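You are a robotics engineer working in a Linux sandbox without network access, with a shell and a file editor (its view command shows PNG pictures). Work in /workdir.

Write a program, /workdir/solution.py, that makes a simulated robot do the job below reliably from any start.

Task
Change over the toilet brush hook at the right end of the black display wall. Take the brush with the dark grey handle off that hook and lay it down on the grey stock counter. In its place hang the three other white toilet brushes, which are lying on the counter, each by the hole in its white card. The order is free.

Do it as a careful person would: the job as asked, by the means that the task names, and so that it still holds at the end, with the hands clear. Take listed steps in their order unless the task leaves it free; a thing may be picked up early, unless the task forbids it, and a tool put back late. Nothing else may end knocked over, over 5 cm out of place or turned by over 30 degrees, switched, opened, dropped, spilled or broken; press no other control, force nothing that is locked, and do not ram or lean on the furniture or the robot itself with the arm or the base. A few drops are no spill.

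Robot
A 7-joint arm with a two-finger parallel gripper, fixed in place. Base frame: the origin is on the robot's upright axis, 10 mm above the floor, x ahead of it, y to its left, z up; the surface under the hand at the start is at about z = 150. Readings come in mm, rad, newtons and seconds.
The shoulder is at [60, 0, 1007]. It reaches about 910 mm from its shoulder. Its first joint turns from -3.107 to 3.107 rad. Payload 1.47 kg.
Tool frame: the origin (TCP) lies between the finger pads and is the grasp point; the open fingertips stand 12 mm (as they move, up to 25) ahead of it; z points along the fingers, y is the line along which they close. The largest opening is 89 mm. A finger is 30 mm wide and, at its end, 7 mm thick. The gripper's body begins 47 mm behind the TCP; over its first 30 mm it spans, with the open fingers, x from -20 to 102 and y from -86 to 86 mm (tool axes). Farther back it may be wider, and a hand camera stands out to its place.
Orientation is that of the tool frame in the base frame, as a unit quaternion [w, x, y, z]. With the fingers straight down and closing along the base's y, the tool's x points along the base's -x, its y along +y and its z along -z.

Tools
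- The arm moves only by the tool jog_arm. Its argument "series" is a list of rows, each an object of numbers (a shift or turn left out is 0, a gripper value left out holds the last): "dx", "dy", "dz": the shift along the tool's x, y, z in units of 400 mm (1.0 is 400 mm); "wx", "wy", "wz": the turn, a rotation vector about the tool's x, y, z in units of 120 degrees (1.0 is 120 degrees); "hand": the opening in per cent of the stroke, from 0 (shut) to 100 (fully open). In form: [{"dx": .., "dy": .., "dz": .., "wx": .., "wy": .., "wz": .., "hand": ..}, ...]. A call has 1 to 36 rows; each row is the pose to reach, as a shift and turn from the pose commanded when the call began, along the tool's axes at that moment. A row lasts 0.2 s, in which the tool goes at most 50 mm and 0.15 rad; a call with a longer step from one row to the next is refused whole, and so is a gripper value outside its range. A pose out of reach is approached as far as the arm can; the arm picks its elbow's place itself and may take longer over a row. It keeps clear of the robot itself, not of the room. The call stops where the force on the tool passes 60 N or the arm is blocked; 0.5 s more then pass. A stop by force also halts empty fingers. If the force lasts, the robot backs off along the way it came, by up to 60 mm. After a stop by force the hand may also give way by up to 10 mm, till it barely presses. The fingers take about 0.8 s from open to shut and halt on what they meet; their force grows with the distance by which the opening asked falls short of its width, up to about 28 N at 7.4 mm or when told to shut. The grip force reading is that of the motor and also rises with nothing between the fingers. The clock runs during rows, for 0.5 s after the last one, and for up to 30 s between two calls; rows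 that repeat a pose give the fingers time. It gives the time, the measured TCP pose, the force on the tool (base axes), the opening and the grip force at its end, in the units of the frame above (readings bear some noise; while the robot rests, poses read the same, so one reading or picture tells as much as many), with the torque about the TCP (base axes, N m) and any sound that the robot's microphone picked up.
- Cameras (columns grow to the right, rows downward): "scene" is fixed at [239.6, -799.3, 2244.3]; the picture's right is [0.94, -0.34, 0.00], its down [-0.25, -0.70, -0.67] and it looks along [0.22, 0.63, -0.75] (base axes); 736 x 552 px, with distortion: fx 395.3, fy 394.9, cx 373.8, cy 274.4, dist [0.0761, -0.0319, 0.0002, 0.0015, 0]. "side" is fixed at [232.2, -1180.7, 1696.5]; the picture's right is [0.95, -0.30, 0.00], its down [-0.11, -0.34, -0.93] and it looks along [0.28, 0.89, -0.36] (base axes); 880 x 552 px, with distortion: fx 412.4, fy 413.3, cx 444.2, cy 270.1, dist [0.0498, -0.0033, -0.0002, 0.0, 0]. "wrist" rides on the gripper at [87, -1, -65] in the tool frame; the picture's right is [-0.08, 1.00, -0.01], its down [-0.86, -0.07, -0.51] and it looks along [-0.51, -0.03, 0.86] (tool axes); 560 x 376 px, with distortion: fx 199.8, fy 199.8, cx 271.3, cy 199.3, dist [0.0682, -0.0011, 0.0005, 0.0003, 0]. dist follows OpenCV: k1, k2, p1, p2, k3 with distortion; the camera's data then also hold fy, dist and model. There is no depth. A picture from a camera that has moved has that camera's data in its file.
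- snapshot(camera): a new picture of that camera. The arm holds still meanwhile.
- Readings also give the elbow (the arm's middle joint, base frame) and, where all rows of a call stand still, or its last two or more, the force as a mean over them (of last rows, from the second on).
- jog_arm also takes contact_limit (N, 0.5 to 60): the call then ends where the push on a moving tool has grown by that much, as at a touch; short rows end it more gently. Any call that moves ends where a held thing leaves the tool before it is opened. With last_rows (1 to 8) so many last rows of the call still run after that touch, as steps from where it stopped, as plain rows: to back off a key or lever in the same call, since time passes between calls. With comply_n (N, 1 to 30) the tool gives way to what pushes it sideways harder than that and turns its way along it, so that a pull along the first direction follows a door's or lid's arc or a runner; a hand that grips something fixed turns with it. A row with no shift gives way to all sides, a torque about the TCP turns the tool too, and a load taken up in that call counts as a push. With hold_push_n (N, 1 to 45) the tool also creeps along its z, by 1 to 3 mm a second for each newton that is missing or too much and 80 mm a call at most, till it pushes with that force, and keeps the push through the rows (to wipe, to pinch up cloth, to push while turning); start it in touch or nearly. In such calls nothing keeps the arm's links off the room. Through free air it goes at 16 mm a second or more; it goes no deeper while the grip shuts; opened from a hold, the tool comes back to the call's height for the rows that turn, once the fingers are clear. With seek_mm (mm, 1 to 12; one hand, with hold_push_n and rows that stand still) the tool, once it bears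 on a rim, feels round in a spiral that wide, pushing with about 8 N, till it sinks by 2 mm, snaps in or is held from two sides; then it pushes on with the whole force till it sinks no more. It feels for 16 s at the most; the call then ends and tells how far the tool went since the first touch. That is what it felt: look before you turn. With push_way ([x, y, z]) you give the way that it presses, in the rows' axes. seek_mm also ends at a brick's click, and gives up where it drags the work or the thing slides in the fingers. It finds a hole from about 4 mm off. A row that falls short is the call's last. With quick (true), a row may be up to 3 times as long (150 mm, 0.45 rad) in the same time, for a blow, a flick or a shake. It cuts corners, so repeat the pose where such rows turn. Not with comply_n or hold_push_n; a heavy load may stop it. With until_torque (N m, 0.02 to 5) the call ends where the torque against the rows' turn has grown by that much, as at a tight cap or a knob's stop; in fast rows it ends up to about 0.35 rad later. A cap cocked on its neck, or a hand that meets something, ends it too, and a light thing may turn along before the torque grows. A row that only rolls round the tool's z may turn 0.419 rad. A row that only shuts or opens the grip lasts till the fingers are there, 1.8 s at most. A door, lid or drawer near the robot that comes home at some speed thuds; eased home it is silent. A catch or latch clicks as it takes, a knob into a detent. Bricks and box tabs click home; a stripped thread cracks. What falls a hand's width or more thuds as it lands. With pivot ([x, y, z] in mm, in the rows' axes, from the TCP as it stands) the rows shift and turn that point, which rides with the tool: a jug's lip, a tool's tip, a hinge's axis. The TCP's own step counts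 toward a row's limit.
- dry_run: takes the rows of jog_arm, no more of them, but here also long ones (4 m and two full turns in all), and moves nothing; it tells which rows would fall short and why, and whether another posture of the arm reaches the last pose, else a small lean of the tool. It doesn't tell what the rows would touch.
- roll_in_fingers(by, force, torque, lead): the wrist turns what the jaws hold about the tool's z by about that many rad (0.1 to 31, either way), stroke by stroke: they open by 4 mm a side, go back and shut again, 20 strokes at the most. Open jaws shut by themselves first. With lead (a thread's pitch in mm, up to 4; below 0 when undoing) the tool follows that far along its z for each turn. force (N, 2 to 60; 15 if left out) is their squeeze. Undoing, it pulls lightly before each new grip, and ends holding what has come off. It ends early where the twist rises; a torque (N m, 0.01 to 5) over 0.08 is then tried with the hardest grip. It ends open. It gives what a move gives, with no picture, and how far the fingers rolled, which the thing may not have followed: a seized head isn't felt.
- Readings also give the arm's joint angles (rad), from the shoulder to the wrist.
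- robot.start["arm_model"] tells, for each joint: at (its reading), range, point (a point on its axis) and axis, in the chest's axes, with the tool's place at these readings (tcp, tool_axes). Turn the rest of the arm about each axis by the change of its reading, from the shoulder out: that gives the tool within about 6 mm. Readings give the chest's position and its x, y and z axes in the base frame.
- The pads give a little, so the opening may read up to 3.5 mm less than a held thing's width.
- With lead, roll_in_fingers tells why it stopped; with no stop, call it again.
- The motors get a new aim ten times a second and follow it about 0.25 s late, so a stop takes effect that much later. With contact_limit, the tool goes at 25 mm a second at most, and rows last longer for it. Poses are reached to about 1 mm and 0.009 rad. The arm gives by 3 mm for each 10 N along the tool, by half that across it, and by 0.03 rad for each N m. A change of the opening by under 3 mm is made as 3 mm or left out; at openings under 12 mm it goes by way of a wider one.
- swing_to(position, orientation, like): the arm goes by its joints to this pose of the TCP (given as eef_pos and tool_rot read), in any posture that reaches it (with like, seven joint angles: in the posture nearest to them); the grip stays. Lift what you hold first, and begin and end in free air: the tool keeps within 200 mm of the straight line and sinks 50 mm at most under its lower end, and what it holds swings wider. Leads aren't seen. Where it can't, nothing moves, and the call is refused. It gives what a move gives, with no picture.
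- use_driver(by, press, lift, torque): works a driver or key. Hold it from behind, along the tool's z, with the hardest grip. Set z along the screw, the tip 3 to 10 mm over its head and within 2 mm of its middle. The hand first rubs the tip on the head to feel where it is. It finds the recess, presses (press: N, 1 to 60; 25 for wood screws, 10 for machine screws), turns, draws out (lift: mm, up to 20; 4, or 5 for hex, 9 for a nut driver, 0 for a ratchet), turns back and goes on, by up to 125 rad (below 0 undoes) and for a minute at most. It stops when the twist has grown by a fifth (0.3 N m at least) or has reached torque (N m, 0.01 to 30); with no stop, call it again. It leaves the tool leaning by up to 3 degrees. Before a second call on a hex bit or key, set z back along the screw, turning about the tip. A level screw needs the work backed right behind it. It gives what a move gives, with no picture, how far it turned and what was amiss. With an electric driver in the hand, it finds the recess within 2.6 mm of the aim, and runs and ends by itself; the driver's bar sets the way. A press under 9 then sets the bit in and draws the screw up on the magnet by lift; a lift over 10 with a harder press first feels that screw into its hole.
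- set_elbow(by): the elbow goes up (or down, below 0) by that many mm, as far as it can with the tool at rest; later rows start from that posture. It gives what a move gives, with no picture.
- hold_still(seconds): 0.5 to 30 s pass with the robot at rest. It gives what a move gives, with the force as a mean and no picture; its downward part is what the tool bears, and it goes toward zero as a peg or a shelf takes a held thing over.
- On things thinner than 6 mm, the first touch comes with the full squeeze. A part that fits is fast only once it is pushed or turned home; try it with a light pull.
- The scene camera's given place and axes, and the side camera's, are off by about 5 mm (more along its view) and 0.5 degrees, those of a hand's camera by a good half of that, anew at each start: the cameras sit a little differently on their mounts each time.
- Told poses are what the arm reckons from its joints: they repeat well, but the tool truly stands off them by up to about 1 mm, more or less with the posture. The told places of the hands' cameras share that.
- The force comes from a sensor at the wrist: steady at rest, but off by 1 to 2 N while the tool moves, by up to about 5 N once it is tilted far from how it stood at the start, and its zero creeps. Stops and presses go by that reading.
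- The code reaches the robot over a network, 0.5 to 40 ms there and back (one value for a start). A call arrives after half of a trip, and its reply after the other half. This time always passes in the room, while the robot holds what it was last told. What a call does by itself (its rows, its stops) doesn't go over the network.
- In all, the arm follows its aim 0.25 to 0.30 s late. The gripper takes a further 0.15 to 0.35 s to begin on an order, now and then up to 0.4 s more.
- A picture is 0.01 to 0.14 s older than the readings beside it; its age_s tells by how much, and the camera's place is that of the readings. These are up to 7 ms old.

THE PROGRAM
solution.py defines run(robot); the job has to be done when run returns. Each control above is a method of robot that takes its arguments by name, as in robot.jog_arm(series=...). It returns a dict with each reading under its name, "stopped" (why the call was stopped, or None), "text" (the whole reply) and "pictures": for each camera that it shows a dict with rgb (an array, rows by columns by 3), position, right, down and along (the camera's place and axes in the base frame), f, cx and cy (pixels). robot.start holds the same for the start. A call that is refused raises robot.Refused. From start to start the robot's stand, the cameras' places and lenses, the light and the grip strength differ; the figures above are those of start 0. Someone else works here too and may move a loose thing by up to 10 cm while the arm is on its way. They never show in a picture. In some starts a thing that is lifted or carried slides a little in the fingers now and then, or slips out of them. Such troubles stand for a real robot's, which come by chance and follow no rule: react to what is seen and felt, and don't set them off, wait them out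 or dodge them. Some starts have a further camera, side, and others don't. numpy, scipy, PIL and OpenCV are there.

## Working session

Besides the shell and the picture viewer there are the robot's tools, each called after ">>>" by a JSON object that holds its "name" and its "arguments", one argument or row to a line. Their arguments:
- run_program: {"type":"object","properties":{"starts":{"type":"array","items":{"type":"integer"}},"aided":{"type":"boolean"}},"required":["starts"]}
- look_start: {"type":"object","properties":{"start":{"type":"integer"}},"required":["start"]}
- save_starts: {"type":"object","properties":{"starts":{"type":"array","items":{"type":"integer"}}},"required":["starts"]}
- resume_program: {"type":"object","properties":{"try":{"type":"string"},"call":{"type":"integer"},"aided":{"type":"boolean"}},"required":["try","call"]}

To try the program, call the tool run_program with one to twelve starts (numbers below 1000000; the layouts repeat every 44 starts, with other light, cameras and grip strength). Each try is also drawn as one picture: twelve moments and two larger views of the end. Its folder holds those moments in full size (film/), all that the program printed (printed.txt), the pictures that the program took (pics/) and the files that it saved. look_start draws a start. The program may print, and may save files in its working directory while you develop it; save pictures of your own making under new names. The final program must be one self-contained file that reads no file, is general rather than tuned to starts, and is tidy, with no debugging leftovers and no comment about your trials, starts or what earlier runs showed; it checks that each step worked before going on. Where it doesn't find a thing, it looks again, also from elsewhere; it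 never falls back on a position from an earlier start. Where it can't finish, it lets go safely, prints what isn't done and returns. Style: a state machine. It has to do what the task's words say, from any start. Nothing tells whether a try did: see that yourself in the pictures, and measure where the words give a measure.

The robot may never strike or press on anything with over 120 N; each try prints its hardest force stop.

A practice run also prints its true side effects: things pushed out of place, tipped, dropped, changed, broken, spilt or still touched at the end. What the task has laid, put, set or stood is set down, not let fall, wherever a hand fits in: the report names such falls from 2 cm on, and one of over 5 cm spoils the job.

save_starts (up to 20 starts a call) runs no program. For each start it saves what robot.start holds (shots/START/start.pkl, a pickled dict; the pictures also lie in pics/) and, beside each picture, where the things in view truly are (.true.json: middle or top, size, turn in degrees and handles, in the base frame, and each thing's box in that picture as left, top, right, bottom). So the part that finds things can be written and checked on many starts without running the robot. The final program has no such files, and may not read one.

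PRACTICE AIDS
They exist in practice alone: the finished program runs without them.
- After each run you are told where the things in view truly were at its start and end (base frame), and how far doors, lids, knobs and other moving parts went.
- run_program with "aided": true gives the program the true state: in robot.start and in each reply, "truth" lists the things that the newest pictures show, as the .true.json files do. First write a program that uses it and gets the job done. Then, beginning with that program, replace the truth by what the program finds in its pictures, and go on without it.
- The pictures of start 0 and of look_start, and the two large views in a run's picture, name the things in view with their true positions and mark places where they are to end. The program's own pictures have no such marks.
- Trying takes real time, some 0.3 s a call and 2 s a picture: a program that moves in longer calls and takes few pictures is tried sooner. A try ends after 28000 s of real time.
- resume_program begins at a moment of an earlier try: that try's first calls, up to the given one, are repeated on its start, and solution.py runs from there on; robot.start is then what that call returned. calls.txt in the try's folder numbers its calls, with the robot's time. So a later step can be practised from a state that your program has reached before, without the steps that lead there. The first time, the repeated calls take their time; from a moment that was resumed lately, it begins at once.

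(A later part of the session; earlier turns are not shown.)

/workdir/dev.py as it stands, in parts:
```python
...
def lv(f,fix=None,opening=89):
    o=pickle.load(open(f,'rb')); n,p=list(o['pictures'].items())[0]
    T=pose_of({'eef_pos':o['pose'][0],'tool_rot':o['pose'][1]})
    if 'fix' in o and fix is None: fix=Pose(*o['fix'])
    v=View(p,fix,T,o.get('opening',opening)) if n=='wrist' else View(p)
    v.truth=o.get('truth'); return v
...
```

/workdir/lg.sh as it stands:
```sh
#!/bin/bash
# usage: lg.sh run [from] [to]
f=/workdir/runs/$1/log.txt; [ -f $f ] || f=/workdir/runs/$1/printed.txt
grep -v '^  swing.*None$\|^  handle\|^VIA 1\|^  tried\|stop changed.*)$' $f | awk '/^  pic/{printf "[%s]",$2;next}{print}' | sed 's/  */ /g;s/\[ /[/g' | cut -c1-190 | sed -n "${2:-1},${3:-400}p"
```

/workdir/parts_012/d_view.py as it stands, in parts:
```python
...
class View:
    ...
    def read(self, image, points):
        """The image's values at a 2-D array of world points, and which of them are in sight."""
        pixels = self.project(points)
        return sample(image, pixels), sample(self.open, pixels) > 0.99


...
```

```bash
cd /workdir && cat parts/g_job.py
```

```text
# ---------------------------------------------------------------- looking around

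class Eyes:
    """Takes pictures, and carries the hand camera to where they are taken."""

    SHIFTS = [np.zeros(3)] + [size * way for size in (-90, -50, -20, 20, 50, 90) for way in np.eye(3)]
    TURNS = list(itertools.product((0, -10, 10, -20, 20), repeat=2))

    def __init__(self, robot, arm):
        self.robot, self.arm = robot, arm
        self.fix = Pose()
        self.latest = View(robot.start["pictures"]["wrist"], tool=arm.pose, opening=arm.width)
        self.mount = arm.pose.inverse()(self.latest.pose.p)
        self.count, self.tag = 0, ""  #DBG

    def scene(self):
        return View(self.robot.snapshot(camera="scene")["pictures"]["scene"])

    def hand(self):
        picture = self.robot.snapshot(camera="wrist")["pictures"]["wrist"]
        self.latest = View(picture, self.fix, self.arm.pose, self.arm.width)
        import pickle; self.count += 1; pickle.dump({"pictures": {"wrist": picture}, "pose": (self.arm.reading["eef_pos"], self.arm.reading["tool_rot"]), "q": self.arm.joints, "opening": self.arm.width, "fix": (self.fix.p, self.fix.R)}, open(f"w{self.count:03d}.pkl", "wb")); print(f"  pic {self.count}")  #DBG
        return self.latest

    def would_see(self, points):
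        """Whether all these points, given in the tool frame, are in the hand camera's sight."""
        return self.latest.read(self.latest.grey, self.latest.tool([points]))[1].all()

    def tour(self, frame, stops, subject, stray):
        """Pictures of the subject's points from near each stop (camera place, heading, tilt) in a frame."""
        views = []
        for place, heading, tilt in stops:
            place = place + self.arm.dice.uniform(-stray, stray, 3)
            choices = []
            for left, up in self.TURNS:
                R = frame.R @ facing(rad(heading + left), rad(tilt + up))
                for shift in self.SHIFTS:
                    pose = Pose(frame(place + shift) - R @ self.mount, R)
                    if self.would_see(pose.inverse()(frame(subject))):
                        pose.note = (shift, left, up)  #DBG
                        choices.append((np.linalg.norm(shift) / 25 + math.hypot(left, up) / 20, [pose], pose))
            pose = self.arm.easiest(choices, roaming=True)
            if not pose or pose.note[0].any() or any(pose.note[1:]): print("  stop changed", place, pose and pose.note)  #DBG
            if pose:
                self.arm.travel(pose)
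                views.append(self.hand())
        if len(views) < min(2, len(stops)):
            raise Trouble("the camera cannot be brought into place")
        return views


# ---------------------------------------------------------------- the job

class State(enum.Enum):
    SURVEY = enum.auto()
    FIND_OLD = enum.auto()
    UNHOOK = enum.auto()
    LAY_DOWN = enum.auto()
    MEASURE_HOOK = enum.auto()
    PICK = enum.auto()
    HANG = enum.auto()
    CHECK_HOOK = enum.auto()
    CHECK_COUNTER = enum.auto()
    FINISH = enum.auto()


# Tours of the hand camera: its stops (place, heading, tilt), and points that it has to see.
# They are laid out round the middle of the counter's brushes, the hook's bend and the old brush's shaft.
CALIBRATION_TOUR = [((-40, 20, 330), 0, 40), ((-70, 150, 330), 90, -5)], [(0, 0, 0)]
COUNTER_TOUR = [((-110, 60, 380), -90, 35), ((-20, -70, 380), -80, 38), ((70, 100, 370), -70, 35)], [(0, 0, 0)]
WALL_TOUR = ([((-140, 260, 580), 55, 114), ((-270, 170, 610), 45, 111), ((-200, 280, 710), 45, 100)],
             [(0, 640, 480), (0, 640, 740)])
HOOK_TOUR = ([((-160, -76, 25), 0, 105), ((-145, -128, -22), 10, 118), ((-175, -92, -95), 0, 128)],
             [(-25, 3, 15), (40, 0, -5)])
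SHAFT_TOUR = [((-170, -140, -30), 12, 120), ((-210, -20, -40), 0, 125)], [(0, 0, 15), (0, 0, -60)]

UPRIGHT = np.array([EZ, EY, -EX]).T     # a hanging brush's axes in the hook's frame
# Ways (cost, turn) to hold a brush at the hook's tip. Leaning by half the tip's rise suits the hole
# best; less lean or some twist leaves more room between the wrist and the robot's mast.
ATTITUDES = [((13 - lean) / 3 + twist / 8, np.radians((0, lean, twist))) for lean in (13, 10, 7) for twist in (0, 5, 10)]
SLOTS = (130, 82, 34)                   # where the new brushes go, behind the hook's bend
IN_FRONT = -45                          # a new brush there is just clear of the tip
BESIDE = np.array([-15, -105, 0])       # from there to where it waits
THREADED = 20                           # a brush there is safely on the hook
HOVER = 120                             # a brush this far above the counter is clear of the things on it
BITE = 9.5                              # how far the fingertips reach past a shaft's axis
JAWS = 40                               # the opening for going round a shaft
SURE = 0.5                              # the least support for a fit to be believed

# How far a guessed pose may be off: three shifts, three turns.
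LYING = (15, 15, 2, 0.1, 0.02, 0.1)
HANGING = (8, 8, 8, 0, 0.03, 0.03)
HELD = (15, 2, 4, 0.2, 0.15, 0.03)


def grasp(x, tilt):
    """The tool's pose in a brush's frame, with the pads on the shaft at x."""
    height = fingertip_reach(JAWS) * math.cos(tilt) + 15 * abs(math.sin(tilt)) + 1 - BITE
    return Pose((x - 8 * math.sin(tilt), 0, height), facing(0, tilt))


class Job:
    """The state machine. Each state's method does one step, checks it and returns the next state."""

    PATIENCE = {State.PICK: 10, State.HANG: 6, State.LAY_DOWN: 6}
    MOST_STEPS = 70
    MOST_SHIFTS = 7

    def __init__(self, robot):
        self.robot = robot
        self.arm = Arm(robot)
        self.eyes = Eyes(robot, self.arm)
        self.state = State.SURVEY
        self.failures = collections.Counter()
        self.counter = None         # frame on the counter's top amid the brushes, x to the wall
        self.counter_views = []     # pictures of the counter, kept while the hand stays there
        self.vacated = None         # where the held brush lay in those pictures
        self.hook = None            # frame at the hook's bend
        self.hook_measured = False
        self.old_pose = None        # where the old brush was last known to be
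        self.old_off = False
        self.old_lies = False
        self.shifts = 0             # how often a new brush was moved only to take it anew
        self.kind = None            # the kind of brush in the hand
        self.held = None            # its pose in the tool frame
        self.hung = {}              # the kind of brush at each taken place along the hook

    def run(self):
        steps = {State.SURVEY: self.survey, State.FIND_OLD: self.find_old, State.UNHOOK: self.unhook,
                 State.LAY_DOWN: self.lay_down, State.MEASURE_HOOK: self.measure_hook,
                 State.PICK: self.pick, State.HANG: self.hang,
                 State.CHECK_HOOK: self.check_hook, State.CHECK_COUNTER: self.check_counter}
        for _ in range(self.MOST_STEPS):
            if self.state is State.FINISH:
                break
            print("==", self.state.name, self.arm.reading["time"])  #DBG
            try:
                self.state = steps[self.state]()
            except (Trouble, self.robot.Refused) as trouble:
                print(f"{self.state.name}: {trouble}")
                self.failures[self.state] += 1
                given_up = self.failures[self.state] >= self.PATIENCE.get(self.state, 4)
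                self.state = State.FINISH if given_up else self.next_step()
        self.finish()

    def next_step(self):
        if self.kind and not self.gripping():
            self.hold(None)
        if self.kind:
            return State.LAY_DOWN
        if self.counter is None:
            return State.SURVEY
        if not self.old_off:
            return State.FIND_OLD
        if not self.hook_measured:
            return State.MEASURE_HOOK
        return State.PICK if len(self.hung) < len(SLOTS) else State.CHECK_COUNTER

    # ------------------------------------------------------------ states

    def survey(self):
        """Find the counter by the brushes on it, and calibrate the hand camera on its top."""
        shoulder = self.arm.body.shoulder
        views = [self.eyes.scene()]
        if self.failures[State.SURVEY]:
            stops = [((200, 0, 330), heading, 45) for heading in (-100, -50, 0)]
            views += self.eyes.tour(Pose(shoulder), stops, [(200, 0, -100)], self.stray)
        worktop = np.r_[shoulder[:2], 905]
        spots = [(pose((-70, 0, -SHAFT_HEIGHT)), score) for view in views
                 for pose, score in spot_lying(view, worktop, 1050)]
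        if not spots:
            raise Trouble("no brushes are seen")
        places, scores = map(np.array, zip(*spots))
        groups = (np.linalg.norm(places - places[:, None], axis=2) < 220) * scores ** 4
        middle = np.average(places, axis=0, weights=groups[groups.sum(axis=1).argmax()])
        bearing = math.atan2(*(middle - shoulder)[1::-1])
        counter = level(middle, bearing + (room_heading(views) - bearing) % rad(90))
        self.furnish(counter)
        self.arm.grip(JAWS)
        views = self.eyes.tour(counter, *COUNTER_TOUR, self.stray)
        views += self.eyes.tour(counter, *CALIBRATION_TOUR, self.stray)
        self.eyes.fix, middle[2] = calibrate(views, middle)
        counter = level(middle, bearing + (room_heading(views) - bearing) % rad(90))
        if not find_lying(views[:3], counter):
            raise Trouble("no brushes are seen on the counter")
        self.counter = counter
        print("counter", show(counter))  #DBG
        return self.next_step()

    def find_old(self):
        """Find the dark-handled brush that hangs farthest to the right, and the hook through its eye."""
        room = Pose(self.arm.body.shoulder, self.counter.R)
        views = self.eyes.tour(self.counter, *WALL_TOUR, self.stray)
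        fits = [OLD_BRUSH.fit(views, [Pose(place, room.R @ UPRIGHT)], HANGING)
                for place, _ in spot_hanging(views, room, (280, -100, 300), (850, 520, 750))]
        print("hanging", [(show(p), round(s, 2)) for p, s in fits])  #DBG
        poses = [pose for pose, share in fits if share > SURE]
        if not poses:
            raise Trouble("the brush with the dark grey handle is not seen")
        pose = min(poses, key=lambda pose: room.inverse()(pose.p)[1:].sum())
        eye = Pose(pose((OLD_BRUSH.hole + 4) * EX), room.R)
        self.furnish(self.counter, eye * Pose(-25 * EX))
        views = self.eyes.tour(eye * Pose(-25 * EX), *HOOK_TOUR, self.stray / 2)
        views_of_shaft = self.eyes.tour(Pose(pose.p, room.R), *SHAFT_TOUR, self.stray)
        pose, share = OLD_BRUSH.fit(views_of_shaft, [pose], HANGING)
        eye = Pose(pose((OLD_BRUSH.hole + 4) * EX), room.R)
        hook, tip_share = fit_hook(views, eye, range(-10, -140, -10), (8, 2, 3, 0.003, 0.003, 0.003))
        print("old", show(pose), round(share, 2), "eye", show(eye), "hook", show(hook), round(tip_share, 2))  #DBG
        if share < SURE or tip_share < 0.3:
            raise Trouble("the hook's tip is not seen")
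        self.old_pose, self.hook = pose, hook
        self.furnish(self.counter, hook)
        return State.UNHOOK

    def unhook(self):
        """Take the old brush at its balance point and draw it off the hook."""
        arm, pose = self.arm, self.old_pose
        out = self.on_hook(OLD_BRUSH, IN_FRONT - 35)
        grasps = [(abs(tilt - 45) / 5, grasp(OLD_BRUSH.balance, rad(tilt))) for tilt in range(45, 10, -5)]
        grip = arm.easiest([(cost, [out * grip], grip) for cost, grip in grasps])
        if not grip:
            raise Trouble("the old brush is out of reach")
        arm.grip(JAWS + 15)
        ready = pose * grip.shifted(80 * EZ)
        arm.travel(ready)
        again, share = OLD_BRUSH.fit([self.eyes.hand()], [pose], (8, 8, 1, 0, 0.003, 0.03))
        if share < SURE or np.linalg.norm(again.p - pose.p) > 5:
            raise Trouble("the old brush has moved")
        try:
            self.take(OLD_BRUSH, pose, grip)
            depth = self.depth()
            print("  depth", depth, show(arm.pose * self.held))  #DBG
            if not self.draw(IN_FRONT - 35):
                if self.gripping():
                    self.draw(depth)
                raise Trouble("the old brush does not come off the hook")
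        except Trouble:
            self.let_go(JAWS)
            arm.line(arm.pose.shifted(self.hook.R @ (-50, 0, 0)), 10)
            raise
        self.old_off = True
        arm.line(self.aside(arm.pose))
        return self.next_step()

    def lay_down(self):
        """Lay the held brush on a bare part of the counter."""
        kind = self.kind
        if not self.counter_views:
            self.counter_views = self.eyes.tour(self.counter, *COUNTER_TOUR, self.stray)
            self.vacated = None
        views, self.counter_views = self.counter_views, []
        self.see_held()
        place = self.free_place(views)
        print("  place", show(place * Pose(kind.balance * EX)))  #DBG
        self.set_down(place, 14)
        if kind is OLD_BRUSH:
            self.old_pose = level(place.p, place.yaw)
            if not self.see_old([self.eyes.hand()]):
                return State.CHECK_COUNTER
        return self.next_step()

    def measure_hook(self):
        """Measure the hook's tip closely, with the wrist posed much as it is for hanging."""
        views = self.eyes.tour(self.hook, *HOOK_TOUR, self.stray / 2)
        hook, share = fit_hook(views, Pose(self.hook.p, self.counter.R), (0, -10, 10, -20, 20),
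                               (8, 4, 4, 0.003, 0.003, 0.003))
        print("hook", show(hook), round(share, 2))  #DBG
        for i in range(len(views)): print("   without", i, show(fit_hook(views[:i] + views[i + 1:], hook, (0,), (8, 4, 4, 0.003, 0.003, 0.003))[0]))  #DBG
        if share < SURE:
            raise Trouble("the hook's tip is not seen")
        self.hook, self.hook_measured = hook, True
        return self.next_step()

    def pick(self):
        """Pick up a new brush: to hang it, or else to lay it where it can be taken for hanging."""
        arm = self.arm
        arm.grip(JAWS)
        self.counter_views = self.eyes.tour(self.counter, *COUNTER_TOUR, self.stray)
        brushes = find_lying(self.counter_views, self.counter)
        if not brushes:
            raise Trouble("no new brush is seen on the counter")
        choice = arm.easiest([choice for brush in brushes for choice in self.ways_to_take(*brush)])
        if not choice:
            raise Trouble("no new brush is within reach")
        kind, pose, grip, for_hanging = choice
        print("  take", kind is CARD_UP, show(pose), grip.p.round(), round(math.degrees(math.asin(grip.R[0, 2]))), for_hanging)  #DBG
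        for move, height in ((arm.travel, HOVER), (arm.line, 40)):
            move(arm.within_reach((pose * grip).shifted(height * EZ)))
            again, share = kind.fit([self.eyes.hand()], [pose], (5, 5, 0.5, 0.02, 0.004, 0.03))
< truncated lines 292-352 >
...) > 15 for other in shafts):
                print("  shaft", place.round(1), round(share, 2))  #DBG
                shafts.append(place[0])
        if len(shafts) < len(self.hung):
            self.failures[self.state] += 1
            if self.failures[self.state] % 2:
                return State.CHECK_HOOK
            self.hung = dict(list(self.hung.items())[:len(shafts)])
        return self.next_step()

    def check_counter(self):
        """See that the old brush lies on the counter."""
        if not self.see_old(self.eyes.tour(self.counter, *COUNTER_TOUR, self.stray)):
            raise Trouble("the old brush is not seen on the counter")
        return State.FINISH if len(self.hung) == len(SLOTS) else self.next_step()

    def finish(self):
        """Put down whatever is still held, and tell what is left undone."""
        for yaw in (0, 180, 90, -90):
            if self.kind and self.gripping():
                try:
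                    self.set_down(self.counter * level(self.kind.height * EZ, rad(yaw)) * Pose(-self.kind.balance * EX), 60)
                except (Trouble, self.robot.Refused) as trouble:
                    print(f"FINISH: {trouble}")
        undone = [text for done, text in (
            (self.old_off, "the brush with the dark grey handle has not been taken off the hook"),
            (self.old_lies, "the brush with the dark grey handle is not seen lying on the counter"),
            (len(self.hung) == len(SLOTS), f"only {len(self.hung)} of the {len(SLOTS)} new brushes hang on the hook"),
            (not self.gripping(), "a brush is still in the hand")) if not done]
        print("Not done: " + "; ".join(undone) if undone else "Done: the hook is changed over.")

    # ------------------------------------------------------------ shared steps

    @property
    def stray(self):
        """Each new attempt at a state looks from somewhere else."""
        return min(40, 15 * self.failures[self.state])

    def furnish(self, counter, hook=None):
        """Tell the arm what to keep off: the counter, the walls, the hook and the goods to its left."""
        far, body = 2000, self.arm.body
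        body.walls = [(counter, (330, -far, -far), (far, far, far)), (counter, (200, 170, -far), (far, far, far))]
        body.goods = [(counter, (-290, -far, -far), (far, 170, 40)), (counter, (-far, -far, -far), (far, far, -70))]
        if hook:
            body.walls += [(hook, (85, 105, -90), (far, far, far)), (hook, (-60, 270, -far), (far, far, far)),
                           (hook, (-far, 40, -far), (-260, far, -500))]
            body.goods += [(hook, (-20, -10, -10), (far, 10, 150)), (hook, (8, -45, -450), (far, 45, 0))]
        else:
            body.goods += [(counter, (-40, 560, 290), (far, far, far)), (counter, (-far, 640, -far), (-240, far, 260))]

    def gripping(self):
        return 12 < self.arm.width < 26

    def hold(self, kind, held=None):
        self.kind, self.held = kind, held
        self.arm.body.load = np.c_[held(kind.discs * (1, 1, 0)), kind.discs[:, 2]] if kind else np.zeros((0, 4))

    def let_go(self, opening):
        self.arm.grip(opening)
        self.hold(None)

    def rise(self):
        """Go straight up from the counter."""
        for height, pace in ((35, 8), (HOVER - 35, 20)):
            self.arm.line(self.arm.within_reach(self.arm.pose.shifted(height * EZ)), pace)

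    def take(self, kind, pose, grip):
        """Go round a brush's shaft and close on it."""
        self.arm.line(self.arm.within_reach(pose * grip.shifted(35 * EZ)))
        if not self.arm.line(pose * grip, 3, contact_limit=6):
            raise Trouble("the fingers do not get round the shaft")
        self.arm.grip(0)
        print("  grip", self.arm.width, self.arm.reading["force"], self.arm.reading["gripper_force"])  #DBG
        if not self.gripping():
            raise Trouble("the fingers did not close on the shaft")
        self.hold(kind, self.arm.pose.inverse() * pose)
        self.see_held()

    def set_down(self, place, highest):
        """Lower the held brush till it rests at a place, at most highest above it, and let go."""
        arm = self.arm
        above = arm.within_reach((place * self.held.inverse()).shifted(HOVER * EZ))
        arm.travel(above)
        self.see_held()
        goal = place * self.held.inverse()
        arm.line(arm.within_reach(goal.shifted(50 * EZ)))
        arm.line(goal.shifted(-14 * EZ), 2, contact_limit=2.5)
        print("  laid at", round(arm.pose.p[2] - goal.p[2], 1), bool(arm.reading["stopped"]), arm.reading["force"])  #DBG
        if self.gripping() and not (arm.reading["stopped"] and arm.pose.p[2] < goal.p[2] + highest):
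            arm.line(above)
            raise Trouble("the brush does not come to rest on the counter's top")
        self.let_go(JAWS - 6)
        self.rise()

    def see_old(self, views):
        """Tell whether the old brush lies on the counter near where it was laid."""
        shifts = sorted(itertools.product(range(-120, 121, 20), repeat=2), key=np.linalg.norm)
        guesses = [self.old_pose * Pose((x, y, 0)) for x, y in shifts]
        pose, share = OLD_BRUSH.fit(views, guesses, (10, 10, 4, 0, 0.03, 0.1))
        print("  old lies", show(pose), share)  #DBG
        self.old_lies = share > SURE
        return self.old_lies

    def see_held(self):
        """Measure how the brush sits in the fingers; tell whether the picture showed it."""
        if not self.gripping():
            raise Trouble("the brush slipped out")
        view = self.eyes.hand()
        spread = np.multiply(HELD, (1, 1, 1, self.kind is not OLD_BRUSH, 1, 1))
        guesses = [view.tool * Pose(R=turn(rad(swing) * EY)) * self.held * Pose(slip * EX)
                   for swing in (0, -10, 10, -20, 20) for slip in (0, -15, 15, -30)]
        pose, share = self.kind.fit([view], guesses, spread)
        new = view.tool.inverse() * pose; d = self.held.inverse() * new; print("  held", self.kind.shares, "hole", new(self.kind.hole * EX).round(1), "d", d(self.kind.balance * EX).round(1) - self.kind.balance * EX, np.degrees(turn_vector(d.R)).round(1), self.arm.width)  #DBG
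        if share > SURE:
            self.hold(self.kind, view.tool.inverse() * pose)
        return share > SURE

    def on_wire(self, x):
        """The point of the hook's wire at x; beyond the tip the way levels off."""
        return self.hook((x, 0, np.interp(x, (1.5 * TIP[0], 0), (1.5 * TIP[2], 0))))

    def on_hook(self, kind, x, attitude=(0, 0, 0)):
        """The pose of a brush with its hole round the wire at x."""
        return Pose(self.on_wire(x), self.hook.R @ turn(attitude) @ UPRIGHT) * Pose(-kind.hole * EX)

    def depth(self):
        """How far behind the hook's bend the held brush's hole is."""
        return self.hook.inverse()((self.arm.pose * self.held)(self.kind.hole * EX))[0]

    def aside(self, front):
        """The easiest tool pose to the right of one in front of the hook: there is room for a swing."""
        poses = [level(front.p + self.hook.R @ BESIDE, rad(yaw)) * Pose(R=front.R) for yaw in (-20, -10, 0, 10)]
        return min(poses, key=lambda pose: round(self.arm.body.posture(pose)[1], 0))

    def draw(self, depth):
        """Shift the held brush along the wire to a depth; tell whether it went freely."""
        start, now = self.arm.pose, self.depth()
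        return self.arm.follow([start.shifted(self.on_wire(x) - self.on_wire(now))
                                for x in np.linspace(now, depth, 30)], contact_limit=10)

    def thread(self, attitude, offset):
        """One try at the hook's tip. A miss swings the brush in the fingers, which the camera sees."""
        arm, kind = self.arm, self.kind

        def tool(x):
            return self.on_hook(kind, x, attitude).shifted(offset) * self.held.inverse()

        if not (arm.line(tool(IN_FRONT - 3), 5, contact_limit=6) and self.see_held() and arm.line(tool(IN_FRONT), 5)):
            raise Trouble("the card cannot be brought before the hook")
        for begin, end in ((IN_FRONT + 3, -8), (-6, THREADED)):
            print("  hole at", self.hook.inverse()((arm.pose * self.held)(kind.hole * EX)).round(1), arm.reading["force"])  #DBG
            hole = self.held(kind.hole * EX)
            free = arm.follow([tool(x) for x in range(begin, end + 1, 2)], contact_limit=6)
            if not (self.see_held() and free and np.linalg.norm(self.held(kind.hole * EX) - hole) < 5):
                print("  MISS", arm.reading["stopped"])  #DBG
                self.draw(IN_FRONT - 5)
                return False
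        return True

    def seat(self, slot, attitude):
        """Slide the threaded brush to its place, turning it upright, and lower it till the hook bears it."""
        arm, kind = self.arm, self.kind
        arm.follow([self.on_hook(kind, THREADED + share * (slot - THREADED), (1 - share) * attitude) * self.held.inverse()
                    for share in np.linspace(0, 1, 24)], contact_limit=10)
        print("  slid", arm.reading["stopped"], arm.reading["force"], show(arm.pose * self.held * Pose(kind.hole * EX, UPRIGHT.T)))  #DBG
        before = arm.feel()
        for _ in range(10):
            arm.line(arm.pose.shifted(-1.2 * EZ))
            if arm.reading["force"][2] - before[2] > 1.5:
                print("  borne", arm.reading["force"], self.hook.inverse()((arm.pose * self.held)(kind.hole * EX)).round(1))  #DBG
                return
        raise Trouble("the hook does not bear the brush")

    def grips_for_hanging(self, kind):
        """Grasps, each with a cost, that leave the card's lower end in the camera's sight."""
        corners = [(20, y, kind.face * CARD_OFFSET) for y in (-45, 45)]
        grips = [(abs(tilt - 35) / 10 + shift / 10, grasp(kind.balance + shift, rad(tilt)))
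                 for tilt in range(20, 46, 5) for shift in (0, 8, 16)]
        return [(cost, grip) for cost, grip in grips if self.eyes.would_see(grip.inverse()(corners))]

    def ways_to_take(self, kind, pose):
        """Choices of grasp for a lying brush; those that only serve to move it come last."""
        for cost, grip in self.grips_for_hanging(kind):
            if self.arm.body.posture(pose * grip)[1] < Arm.STRAIN:
                for extra, attitude in ATTITUDES:
                    poses = [pose * grip, self.on_hook(kind, IN_FRONT, attitude) * grip]
                    yield cost + extra, poses, (kind, pose, grip, True)
        for tilt, shift in itertools.product(range(-35, 21, 5), (0, 12)) if self.shifts < self.MOST_SHIFTS else ():
            grip = grasp(kind.balance + shift, rad(tilt))
            yield 20 + abs(tilt - 10) / 10 + shift / 10, [pose * grip], (kind, pose, grip, False)

    def free_place(self, views):
        """The pose on the counter at which the held brush has room and is within easy reach."""
        kind, cell, half = self.kind, 1.5, 480
        plan = self.counter(floor_plan(np.zeros(3), half, cell))
        bare = bare_counter(views, plan)
        if self.vacated:
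            for middle, radius in zip(self.vacated(kind.discs * (1, 1, 0)), kind.discs[:, 2]):
                bare |= np.linalg.norm((plan - middle)[..., :2], axis=2) < radius + 12
        room = np.float32(ndimage.distance_transform_edt(bare) - ndimage.distance_transform_edt(~bare)) * cell
        now = self.held.inverse()
        if kind is OLD_BRUSH:
            ways = [((roll / 12) ** 2, roll, [now]) for roll in (0, -10, 10, -20, 20)]
        else:
            later = self.grips_for_hanging(kind)
            later = [min(later, key=lambda way: way[0]), later[0], (15, grasp(kind.balance, 0))]
            ways = [(cost, 0, [now, grip]) for cost, grip in later]
        spots = floor_plan(kind.height * EZ, half - 100, 10).reshape(-1, 3)
        choices = []
        for (cost, roll, grips), yaw in itertools.product(ways, range(0, 360, 5)):
            turned = Pose(R=turn(rad(yaw) * EZ) @ turn(rad(roll) * EX)) * Pose(-kind.balance * EX)
            discs = spots[:, None, :2] + turned(kind.discs * (1, 1, 0))[:, :2]
            gaps = (sample(room, (discs + half) / cell) - kind.discs[:, 2]).min(axis=1)
            stretch = np.max([self.arm.body.stretch(self.counter * turned * grip, spots @ self.counter.R.T)
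                              for grip in grips], axis=0)
            costs = cost + (np.maximum(0, 25 - gaps) / 8) ** 2 + (np.maximum(0, stretch - 590) / 30) ** 2
            costs[(gaps < -10) | (stretch > 643)] = math.inf
            if costs.min() < math.inf:
                place = self.counter * turned.shifted(spots[costs.argmin()])
                choices.append((costs.min(), [place * grip for grip in grips], place))
        place = self.arm.easiest(choices)
        im = np.uint8(np.dstack([views[0].read(views[0].grey, plan)[0] * .6 + 90 * bare] * 3)); [cv2.circle(im, tuple(np.int32((self.counter.inverse()(place(d * (1, 1, 0)))[:2] + half) / cell).tolist()), int(d[2] / cell), (0, 0, 255)) for d in kind.discs if place]; cv2.imwrite(f"map{self.eyes.count:03d}.png", im[::-1])  #DBG
        if not place:
            raise Trouble("there is no room on the counter")
        return place


def find_lying(views, counter):
    """The new brushes that lie on the counter, each as (kind, pose)."""
    found = []
    tried = []  #DBG
    spots = sorted((spot for view in views for spot in spot_lying(view, counter.p, 560)), key=lambda s: -s[1])
    for guess, _ in spots[:16]:
        if any(np.all(np.abs(pose.inverse()(guess.p)) < (120, 20, 40)) for _, pose in found):
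            continue
        kind = CARD_DOWN if handle_shows(views, guess) else CARD_UP
        pose, share = kind.fit(views, [guess * Pose(x * EX) for x in (0, -15, 15)], LYING)
        tried.append(kind.shares)  #DBG
        if share > SURE:
            found.append((kind, pose))
            print("  lying", kind is CARD_UP, show(pose), kind.shares, round(_, 2))  #DBG
    print("  tried", [min(t) for t in tried])  #DBG
    return found


def handle_shows(views, pose):
    """Whether a lying brush has its coloured handle on top of its card."""
    card = pose([[(x, y, 5) for x in range(70, 125, 5)] for y in range(-20, 21, 2)])
    ratios = []
    for view in views:
        pale, seen = view.read(view.pale, card)
        if seen.all():
            ratios.append(pale.mean(axis=1).min() / (pale.mean(axis=1).max() + 1))
    print("  handle", np.round(ratios, 2))  #DBG
    return bool(ratios) and np.median(ratios) < 0.6


TRUE = [Pose()]  #DBG
def show(P): P = TRUE[0].inverse() * P; return f"{P.p.round(1)} {np.degrees(Rotation.from_matrix(P.R @ UPRIGHT.T if P.R[2, 0] > .8 else P.R).as_euler('xyz')).round(1)}"  #DBG
def run(robot):
    np.set_printoptions(precision=2, suppress=True, linewidth=200)  #DBG
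    for o in robot.start.get("truth") or []:  #DBG
        if o["name"] == "brush hook": TRUE[0] = level(o["top"], rad(o["yaw"] + 90))  #DBG
    Job(robot).run()
```

```bash
cd /workdir && sed -n 285,356p parts/g_job.py; cat fake.py dev.py
```

```text
        if not choice:
            raise Trouble("no new brush is within reach")
        kind, pose, grip, for_hanging = choice
        print("  take", kind is CARD_UP, show(pose), grip.p.round(), round(math.degrees(math.asin(grip.R[0, 2]))), for_hanging)  #DBG
        for move, height in ((arm.travel, HOVER), (arm.line, 40)):
            move(arm.within_reach((pose * grip).shifted(height * EZ)))
            again, share = kind.fit([self.eyes.hand()], [pose], (5, 5, 0.5, 0.02, 0.004, 0.03))
            print("  again", show(again), round(share, 2))  #DBG
            if share < SURE or np.linalg.norm(again.p - pose.p) > 5:
                self.rise()
                raise Trouble("the brush has moved")
            pose = again
        try:
            self.take(kind, pose, grip)
        except Trouble:
            self.let_go(JAWS)
            raise
        finally:
            self.rise()
        self.vacated = pose
        self.shifts += not for_hanging
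        if not self.gripping():
            raise Trouble("the brush slipped out")
        return State.HANG if for_hanging and self.see_held() else State.LAY_DOWN

    def hang(self):
        """Thread the held brush's hole over the hook's tip, slide it to its place and let it go."""
        arm, kind = self.arm, self.kind
        self.counter_views = []
        attitude = arm.easiest([(cost, [self.on_hook(kind, IN_FRONT, attitude) * self.held.inverse()], attitude)
                                for cost, attitude in ATTITUDES])
        print("  attitude", attitude is None or np.degrees(attitude))  #DBG
        if attitude is None:
            raise Trouble("the hook is out of reach with this grasp")
        arm.travel(self.aside(self.on_hook(kind, IN_FRONT, attitude) * self.held.inverse()))
        self.see_held()
        slot = max(set(SLOTS) - set(self.hung))
        try:
            offsets = ((0, 0, 0), (0, 0, 0), (0, 0, -3), (0, 0, 3), (0, 3, 0), (0, -3, 0))
            if not any(self.thread(attitude, self.hook.R @ offset) for offset in offsets):
                raise Trouble("the hole does not go over the hook")
            self.seat(slot, attitude)
        except Trouble:
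            if self.gripping():
                self.hook_measured = False
                self.draw(IN_FRONT)
                arm.line(self.aside(arm.pose))
                raise
        self.hung[slot] = kind
        away = self.hook.R @ (min(-45, IN_FRONT - self.depth()), 0, 0)
        self.let_go(JAWS)
        arm.line(arm.pose.shifted(away), 10)
        guesses = [self.on_hook(kind, slot, (0, rad(swing), 0)) for swing in (0, -4, 4)]
        pose, share = kind.fit([self.eyes.hand()], guesses, (3, 8, 8, 0.2, 0.05, 0.05))
        hole = self.hook.inverse()(pose(kind.hole * EX))
        print("  hangs", hole.round(1), kind.shares, show(pose))  #DBG
        if share < SURE or np.linalg.norm(hole[1:]) > 12 or len(self.hung) == len(SLOTS):
            return State.CHECK_HOOK
        return self.next_step()

    def check_hook(self):
        """Count from the side how many of the brushes that were let go do hang on the hook."""
        views = self.eyes.tour(self.counter, *WALL_TOUR, self.stray)
        shafts = []
        for x in range(0, SLOTS[0] + 40, 12):
            pose, share = SHAFT.fit(views, [self.on_hook(SHAFT, x)], (0, 8, 8, 0, 0.05, 0.05))
            place = self.hook.inverse()(pose(SHAFT.balance * EX))
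            if share > SURE and abs(place[1]) < 20 and all(abs(place[0] - other) > 15 for other in shafts):
                print("  shaft", place.round(1), round(share, 2))  #DBG
                shafts.append(place[0])
        if len(shafts) < len(self.hung):
            self.failures[self.state] += 1
# offline motion check: kinematic robot, perception replaced by truth
exec(open('dev.py').read())
import io,contextlib,re
os.makedirs('/tmp/fk',exist_ok=True)
def quat(R): x,y,z,w=Rotation.from_matrix(R).as_quat(); return [w,x,y,z]
class Fake:
    class Refused(Exception): pass
    def __init__(s,i):
        s.i=i; s.start=start(i); O,H,th=truth(i); s.F=F=Pose(O,H); s.b=Body(s.start); s.q=np.array(s.start['joint angles']); s.w=89; s.t=0
        s.b.walls=[(F,(-368,-1800,-1700),(228,-484,-775)),(F,(100,-450,-2000),(500,2000,1000)),(F,(228,-2000,-2000),(500,2000,1000)),(F,(-900,40,-2000),(-400,1000,-505)),(F,(-45,105,-90),(200,200,400))]
        s.b.goods=[(F,(-153,-5,-10),(200,5,140)),(F,(-122,-45,-450),(200,40,0)),(F,(-368,-1800,-1700),(228,-484,-725))]
        s.M=pose_of(s.start).inverse()*View(s.start['pictures']['wrist']).pose
        bs=sorted([F.inverse()(o['centre']) for o in th if 'curved' in o['name']],key=lambda c:-c[1])
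        s.things=[[k,F*level((c[0],c[1]-5*sg,-738.5),rad(yaw))*Pose((67.5,0,0))] for c,yaw,k,sg in zip(bs,(0,180,180),(CARD_UP,CARD_UP,CARD_DOWN),(1,-1,1))]
        s.things.append([OLD_BRUSH,F*Pose((-111,3,-141),UPRIGHT)]); s.held=None; s.minc=999; s.mins=999; s.maxs=0; s.fz=0; s.path=0
    def pose(s): p,R,_,_=s.b.forward(s.q); return Pose(p[0],R[0])
    def reply(s):
        P=s.pose(); s.t+=1
        if s.held: s.held[0][1]=P*s.held[1]
        return {'eef_pos':P.p,'tool_rot':quat(P.R),'joint angles':s.q,'grip_width':s.w,'stopped':None,'time':s.t,'force':[0,0,s.fz],'gripper_force':0}
    def hold_still(s,seconds): s.fz=0; return s.reply()
    def swing_to(s,position,orientation,like):
        q=np.array(like); path=np.linspace(s.q,q,20); s.b.load=s.job.arm.body.load; c=s.b.clearance(path,True).min(); s.path+=np.abs(q-s.q).max()
        if c<10:
            k=s.b.clearance(path,True).argmin(); ce,ra,pl,Rr=s.b.spheres(path[k:k+1]); ce=np.r_[ce[0],pl+s.b.load[:,:3]@Rr[0].T]; ra=np.r_[ra,s.b.load[:,3]]
            g=np.array([box_distance(f.inverse()(ce),lo,hi)-ra for f,lo,hi in s.b.walls+s.b.goods]); a,b=np.unravel_index(g.argmin(),g.shape)
            print('!swing clearance',round(c),s.job.state.name,'k',k,'box',a,'sphere',b,s.F.inverse()(ce[b]).round(),round(g.min()),'call',s.t)
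        s.mins=min(s.mins,c); s.q=q; return s.reply()
    def jog_arm(s,series,contact_limit=None):
        P=s.pose(); s.fz+=.5; last=Pose()
        for r in series:
            if 'hand' in r:
                s.w=r['hand']*.89; s.held=None
                if r['hand']==0: s.w=19; t=min(s.things,key=lambda t:np.linalg.norm(t[1](-100*EX)-P.p)); s.held=(t,P.inverse()*t[1])
            D=Pose(np.array([r.get(k,0) for k in('dx','dy','dz')])*400,turn(np.array([r.get(k,0) for k in('wx','wy','wz')])*rad(120)))
            st=last.inverse()*D; last=D
            if np.linalg.norm(st.p)>50 or np.linalg.norm(turn_vector(st.R))>.15: raise s.Refused('step')
            q=s.b.solve(P*D,s.q)
            if not len(q): print('!jog unreachable',s.job.state.name); break
            s.q=q[0]; c=s.b.clearance(q,False)[0]; s.minc=min(s.minc,c); s.maxs=max(s.maxs,s.b.strain(q)[0])
            if contact_limit==2.5 and (P*D*s.held[1]).p[2]<s.F.p[2]-750+s.held[0][0].height: return dict(s.reply(),stopped='touch')
        return s.reply()
    def snapshot(s,camera):
        p=dict(s.start['pictures'][camera])
        if camera=='wrist':
            C=s.pose()*s.M; p.update(position=C.p,right=C.R[:,0],down=C.R[:,1],along=C.R[:,2])
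        return {'pictures':{camera:p}}
_r=Arm._route
def _route(self,begin,end,bends):
    if bends==2 and not os.path.exists(f:='/tmp/fk/q_%d.pkl'%abs(hash(tuple(np.r_[begin,end].round(1))))):
        b=self.body; pickle.dump((self.robot.i,begin,end,[(f_.p,f_.R,l,h) for f_,l,h in b.walls],[(f_.p,f_.R,l,h) for f_,l,h in b.goods],b.load),open(f,'wb'))
    return _r(self,begin,end,bends)
Arm._route=_route
def go(i):
    r=Fake(i); F=r.F; TRUE[0]=F; G=globals()
    G['calibrate']=lambda v,c:(Pose(),F.p[2]-750)
    G['room_heading']=lambda v:F.yaw%rad(90)
    G['spot_lying']=lambda v,c,h:[(t[1],.3) for t in r.things[:3]]
    G['find_lying']=lambda v,c:[tuple(t) for t in r.things[:3] if t[1].p[2]<1000]
    G['spot_hanging']=lambda vs,*a:[(r.things[3][1].p,1)] if all(v.read(v.grey,r.things[3][1]([[(-80,0,0),(80,0,0)]]))[1].all() for v in vs) else []
    G['fit_hook']=lambda *a:(F*Pose((-133,0,-3.7)),1)
    def fit(k,views,poses,*a): k.shares=[]; return min((t[1] for t in r.things),key=lambda p:np.linalg.norm(p.p-poses[0].p)),1
    Brush.fit=fit
    def bare(views,plan):
        h=F.inverse()(plan); b=(h[...,0]>-362)&(h[...,0]<222)&(h[...,1]<-490)&(h[...,1]>-915)
        for k,p in r.things:
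            if p.p[2]<940:
                for d in k.discs: b&=np.linalg.norm((plan-p(d*(1,1,0)))[...,:2],axis=2)>d[2]
        return b
    G['bare_counter']=bare
    out=io.StringIO(); t=time.time(); os.chdir('/tmp/fk')
    with contextlib.redirect_stdout(out): r.job=j=Job(r); j.run()
    os.chdir('/workdir')
    L=out.getvalue().splitlines(); open(f'/tmp/fk/log{i}.txt','w').write(out.getvalue())
    print(f'#{i} hung {len(j.hung)} swing {r.mins:.0f} jog {r.minc:.0f} strain {r.maxs:.1f} calls {r.t} pics {j.eyes.count} path {r.path:.0f} vias {sum(l.startswith("VIA") for l in L)} cpu {time.time()-t:.0f}',' '.join(l.split(']')[-1].strip()[:4] for l in L if l.startswith("  take")),[l[15:-1] for l in L if l.startswith("  attitude") and "13.  0." not in l],flush=True)
    seen=set()
    for l in L:
        if re.match(r'[A-Z_]+:|!|VIA [23]|.*None$',l) and 'swing ' not in l[:9].replace('!swing','') and l not in seen and 'laid' not in l: print('    ',l); seen.add(l)
for i in map(int,sys.argv[1:]): go(i)
import glob,pickle,time,sys,os
for f in sorted(glob.glob('/workdir/parts/*.py')): exec(compile(open(f).read(),f,'exec'))
from cam import truth,start,grid
np.set_printoptions(precision=2,suppress=True,linewidth=200)
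def lv(f,fix=None,opening=89):
    o=pickle.load(open(f,'rb')); n,p=list(o['pictures'].items())[0]
    T=pose_of({'eef_pos':o['pose'][0],'tool_rot':o['pose'][1]})
    if 'fix' in o and fix is None: fix=Pose(*o['fix'])
    v=View(p,fix,T,o.get('opening',opening)) if n=='wrist' else View(p)
    v.truth=o.get('truth'); return v
def orth(v,P,xr,yr,res,st=10,g=1):
    xs=np.arange(xr[0],xr[1],res); ys=np.arange(yr[1],yr[0],-res)
    uv=v.project(P(xs[None,:,None]*EX+ys[:,None,None]*EY)).astype(np.float32)
    return grid(cv2.remap(v.rgb,uv[...,0],uv[...,1],cv2.INTER_CUBIC)[:,:,::-1].clip(0,255).copy(),xr,yr,res,st,g)
```

```bash
cd /workdir && grep -n "def unhook" -A48 parts_012/g_job.py; ./lg.sh 013_start16 1 30; ./lg.sh 012_start28 1 30
```

```text
212:    def unhook(self):
213-        """Take the old brush at its balance point and draw it off the hook."""
214-        arm, pose = self.arm, self.old_pose
215-        out = self.on_hook(OLD_BRUSH, IN_FRONT - 35)
216-        grasps = [(abs(tilt - 45) / 5, grasp(OLD_BRUSH.balance, rad(tilt))) for tilt in range(45, 10, -5)]
217-        grip = arm.easiest([(cost, [out * grip], grip) for cost, grip in grasps])
218-        if not grip:
219-            raise Trouble("the old brush is out of reach")
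220-        arm.grip(JAWS + 15)
221-        ready = pose * grip.shifted(80 * EZ)
222-        arm.travel(ready)
223-        again, share = OLD_BRUSH.fit([self.eyes.hand()], pose, (8, 8, 1, 0, 0.003, 0.03))
224-        if share < SURE or np.linalg.norm(again.p - pose.p) > 5:
225-            raise Trouble("the old brush has moved")
226-        try:
227-            self.take(OLD_BRUSH, pose, grip)
228-            start = arm.pose * self.held
229-            depth = self.hook.inverse()(start(OLD_BRUSH.hole * EX))[0]
230-            print("  depth", depth, show(start))  #DBG
231-            places = np.r_[np.linspace(depth, -30, 24), np.linspace(-36, IN_FRONT - 35, 8)]
232-            if not self.slide([Pose(self.on_wire(x), pose.R) * Pose(-OLD_BRUSH.hole * EX) for x in places], 10):
233-                self.slide([Pose(self.on_wire(depth), pose.R) * Pose(-OLD_BRUSH.hole * EX)], 10)
234-                raise Trouble("the old brush does not come off the hook")
235-        except Trouble:
236-            self.let_go(JAWS)
237-            arm.line(ready)
238-            raise
239-        self.old_off = True
240-        arm.line(arm.pose.shifted(self.hook.R @ BESIDE))
241-        self.see_held()
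242-        return self.next_step()
243-
244-    def lay_down(self):
245-        """Lay the held brush on a bare part of the counter."""
246-        arm, kind = self.arm, self.kind
247-        if not self.counter_views:
248-            self.counter_views = self.eyes.tour(self.counter, *COUNTER_TOUR, self.stray)
249-            self.vacated = None
250-        views, self.counter_views = self.counter_views, []
251-        self.see_held()
252-        place = self.free_place(views)
253-        print("  place", show(place * Pose(kind.balance * EX)))  #DBG
254-        above = arm.within_reach((place * self.held.inverse()).shifted(HOVER * EZ))
255-        arm.travel(above)
256-        self.see_held()
257-        goal = place * self.held.inverse()
258-        arm.line(arm.within_reach(goal.shifted(50 * EZ)))
259-        arm.line(goal.shifted(-12 * EZ), 2, contact_limit=2.5)
260-        height = arm.pose.p[2] - goal.p[2]
== SURVEY 0.0
[1][2][3][4][5]calib [0.64 0.26 -5.89] [-0.16 0.08 0.03] h 902.51 n [150, 143, 137, 112, 147, 149, 115, 119, 117, 93] res 0.1 arm 1.4
 lying True [-244.9 -625.1 -738.3] [-1.1 0.6 179.7] [0.99, 0.99, 0.98] 0.3
 lying False [-185.8 -727.8 -735.9] [1.4 0.2 179.6] [0.99, 0.99, 0.98] 0.29
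 lying True [18. -558.5 -738.4] [-0.8 0.7 -0.5] [0.99, 0.99, 0.98] 0.2
counter [-125.7 -648.9 -748.5] [0. 0. -0.4]
== FIND_OLD 19.3
[6][7][8]hanging [('[-110.2 9.6 -138.6] [-1.2 1. -0.4]', 0.96)]
[9][10][11][12][13]old [-110.7 3.5 -138.6] [0.7 0.6 -0.4] 0.94 eye [-109.2 1.9 -2.1] [0. 0. -0.4] hook [-133.8 0.8 -1.8] [-0. -0. -0.4] 0.97
== UNHOOK 41.4
[14] grip 19.5 [-0.3, 0.7, 0.7] 28.1
[15] held [0.94, 0.89] hole [156.8 -0.1 171. ] d [-1.4 -0.8 0.1] [0. -1.8 0. ] 19.5
 depth 17.200819555987437 [-113.8 2.8 -140. ] [0.7 -1.2 -0.4]
== LAY_DOWN 57.8
 swing 1.1 s dq 1.92 qerr 1.85 perr [42.3 430.5 245.1] the held thing left the tool; the commanded pose is now the measured one
LAY_DOWN: a swing was stopped: the held thing left the tool; the commanded pose is now the measured one
== MEASURE_HOOK 58.9
[16][17][18]hook [-133.2 1.2 -1.9] [-0. -0. -0.4] 0.98
 without 0 [-132.9 1.3 -1.9] [-0. -0.1 -0.5]
 without 1 [-133.6 1.1 -1.8] [-0. -0.1 -0.5]
 without 2 [-133.2 1.1 -1.9] [-0. -0.1 -0.4]
== PICK 64.1
[19][20][21] lying True [-244.7 -625.2 -737.9] [-0.7 0.8 179.7] [0.99, 0.99, 0.98] 0.3
 lying False [-185.5 -727.8 -735.4] [1.2 0.3 179.7] [0.99, 0.99, 0.98] 0.29
 lying True [17.8 -558.6 -737.7] [-1.2 0.5 -0.5] [0.98, 0.99, 0.98] 0.2
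 take True [17.8 -558.6 -737.7] [-1.2 0.5 -0.5] [-113. 0. 19.] 35 True
[22] again [17.8 -558.9 -738. ] [-1.6 0.6 -0.5] 0.95
[23] again [18. -558.9 -738.4] [-1.6 0.6 -0.5] 0.95
 grip 18.9 [0.9, -0.2, 0.4] 27.7
[24] held [0.94, 0.93, 0.95] hole [200.5 0.5 164. ] d [-0.3 -0.2 0.1] [-0.1 0.2 -0. ] 18.9
== SURVEY 0.0
[1][2][3][4][5]calib [3.11 -1.23 -2.67] [-0.25 -0.19 0.48] h 912.17 n [141, 134, 112, 90, 98, 108, 78, 67, 74, 49] res 0.11 arm 2.4
 lying True [-241.3 -627.1 -739.2] [-1.6 0.5 180. ] [0.99, 0.99, 0.96] 0.32
 lying False [-181.1 -729.4 -737.3] [0.5 0. -179.9] [0.94, 0.99, 0.97] 0.29
 lying True [21.4 -558.8 -740.2] [-1.9 0.6 -0.1] [0.97, 0.99, 0.96] 0.23
counter [-125.3 -638.3 -748.8] [0. 0. 0.]
== FIND_OLD 21.2
[6]REFUSED it found no way there; nothing moved [-1.23 -0.13 -0.08 1.96 2. 2.02 -1.37] [-1.67 -0.8 0. 2.29 2.07 2.38 -1.15]
VIA 2 lack -2 off 0.17 [92. 51.]
REFUSED it found no way there; nothing moved [-1.62 -0.49 0.08 2.13 2.13 2.18 -1.24] [-1.67 -0.8 0. 2.29 2.07 2.38 -1.15]
REFUSED it found no way there; nothing moved [-1.55 -0.64 -0.01 2.21 2.05 2.23 -1.22] [-1.67 -0.8 0. 2.29 2.07 2.38 -1.15]
VIA 2 lack 1 off 0.17 [35. 51.]
[7][8]hanging [('[-111.9 3.8 -139.1] [0.6 1.1 0. ]', 0.96)]
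[9][10][11][12][13]old [-111.6 2.9 -140.5] [1.3 0.8 0. ] 0.94 eye [-109.6 -0.3 -4. ] [0. 0. 0.] hook [-130.2 3.4 -3. ] [-0. 0.1 -0. ] 0.98
== UNHOOK 63.8
[14] grip 19.7 [0.0, -0.1, 1.2] 27.5
[15] held 0 0.89 hole [151.1 0.6 178.8] d [0.3 -0.6 -1. ] [0. 0.2 -0. ]
 depth 22.388628204914937 [-110.2 2.3 -140.2] [1.4 1.1 0. ]
[16] held 0 0.89 hole [151.5 1.9 177.4] d [-0.6 0.1 -0.6] [0. -0.5 -0.4]
== LAY_DOWN 81.1
[17][18][19][20] held 0 0.88 hole [168.2 3.4 178.2] d [12.8 -1.4 -2.6] [0. -3.5 0. ]
 place [-145.3 -828.3 -730.8] [0. 0. 0.]
[21] held 0 0.79 hole [180.4 1.5 151.9] d [-6.4 1.1 -0.3] [0. -7.1 0.2]
 laid at -4.0 stopped in row 30: the force on the tool changed by as much as was asked; the commanded pose now lies on the row's line, as far along as the tool got [0.1, -0.4, 0.9]
[22] old lies 0.8829787234042553
== MEASURE_HOOK 109.2
[23][24][25]hook [-134.2 -0.2 -3.3] [0. -0.1 -0. ] 0.98
 without 0 [-132.4 0.3 -3. ] [0. -0. -0.]
 without 1 [-137.2 -1. -4. ] [0. -0.1 0. ]
 without 2 [-135.6 -1.9 -3.4] [0. -0. -0.]
```

```bash
cd /workdir && cat mont.py; ls runs/013_start16 runs/013_start16/pics | head -70; python3 - <<'E'
exec(open('dev.py').read())
ims=[]
for n in (9,10,11,14,15):
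    v=lv(f'runs/013_start16/w{n:03d}.pkl'); ims.append(cv2.resize(v.rgb[:,:,::-1].astype(np.uint8),None,fx=1.3,fy=1.3))
ims.append(ims[0]*0)
cv2.imwrite('v/a.png',np.vstack([np.hstack(ims[i:i+2]) for i in (0,2,4)]))
E
```

```text
import sys,pickle,cv2,numpy as np
# usage: mont.py dir scale cols gamma names...
d=sys.argv[1]; sc=float(sys.argv[2]); cols=int(sys.argv[3]); g=float(sys.argv[4]); ims=[]
for n in sys.argv[5:]:
    if n.endswith('.png') or n.endswith('.jpg'): im=cv2.imread(f'{d}/{n}')
    else:
        o=pickle.load(open(f'{d}/{n}.pkl','rb')); im=list(o['pictures'].values())[0]['rgb'][:,:,::-1]
    im=(255*(im/255.)**g).astype(np.uint8)
    im=cv2.resize(im,None,fx=sc,fy=sc,interpolation=cv2.INTER_CUBIC if sc>=1 else cv2.INTER_AREA)
    if ims and im.shape!=ims[0].shape: im=cv2.resize(im,ims[0].shape[1::-1])
    cv2.putText(im,n[-24:],(5,15),0,0.5,(0,255,255),1); ims.append(im)
while len(ims)%cols: ims.append(ims[0]*0)
cv2.imwrite('v/a.png',np.vstack([np.hstack(ims[i:i+cols]) for i in range(0,len(ims),cols)]))
runs/013_start16:
calls.txt
film
film.png
map037.png
pics
printed.txt
solution.py
w001.pkl
w002.pkl
w003.pkl
w004.pkl
w005.pkl
w006.pkl
w007.pkl
w008.pkl
w009.pkl
w010.pkl
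w011.pkl
w012.pkl
w013.pkl
w014.pkl
w015.pkl
w016.pkl
w017.pkl
w018.pkl
w019.pkl
w020.pkl
w021.pkl
w022.pkl
w023.pkl
w024.pkl
w025.pkl
w026.pkl
w027.pkl
w028.pkl
w029.pkl
w030.pkl
w031.pkl
w032.pkl
w033.pkl
w034.pkl
w035.pkl
w036.pkl
w037.pkl
w038.pkl
w039.pkl
w040.pkl
w041.pkl
w042.pkl
w043.pkl
w044.pkl
w045.pkl
w046.pkl
w047.pkl
w048.pkl
w049.pkl
w050.pkl
w051.pkl
w052.pkl
w053.pkl
w054.pkl
w055.pkl
w056.pkl
w057.pkl
w058.pkl
w059.pkl
w060.pkl
w061.pkl
w062.pkl
```

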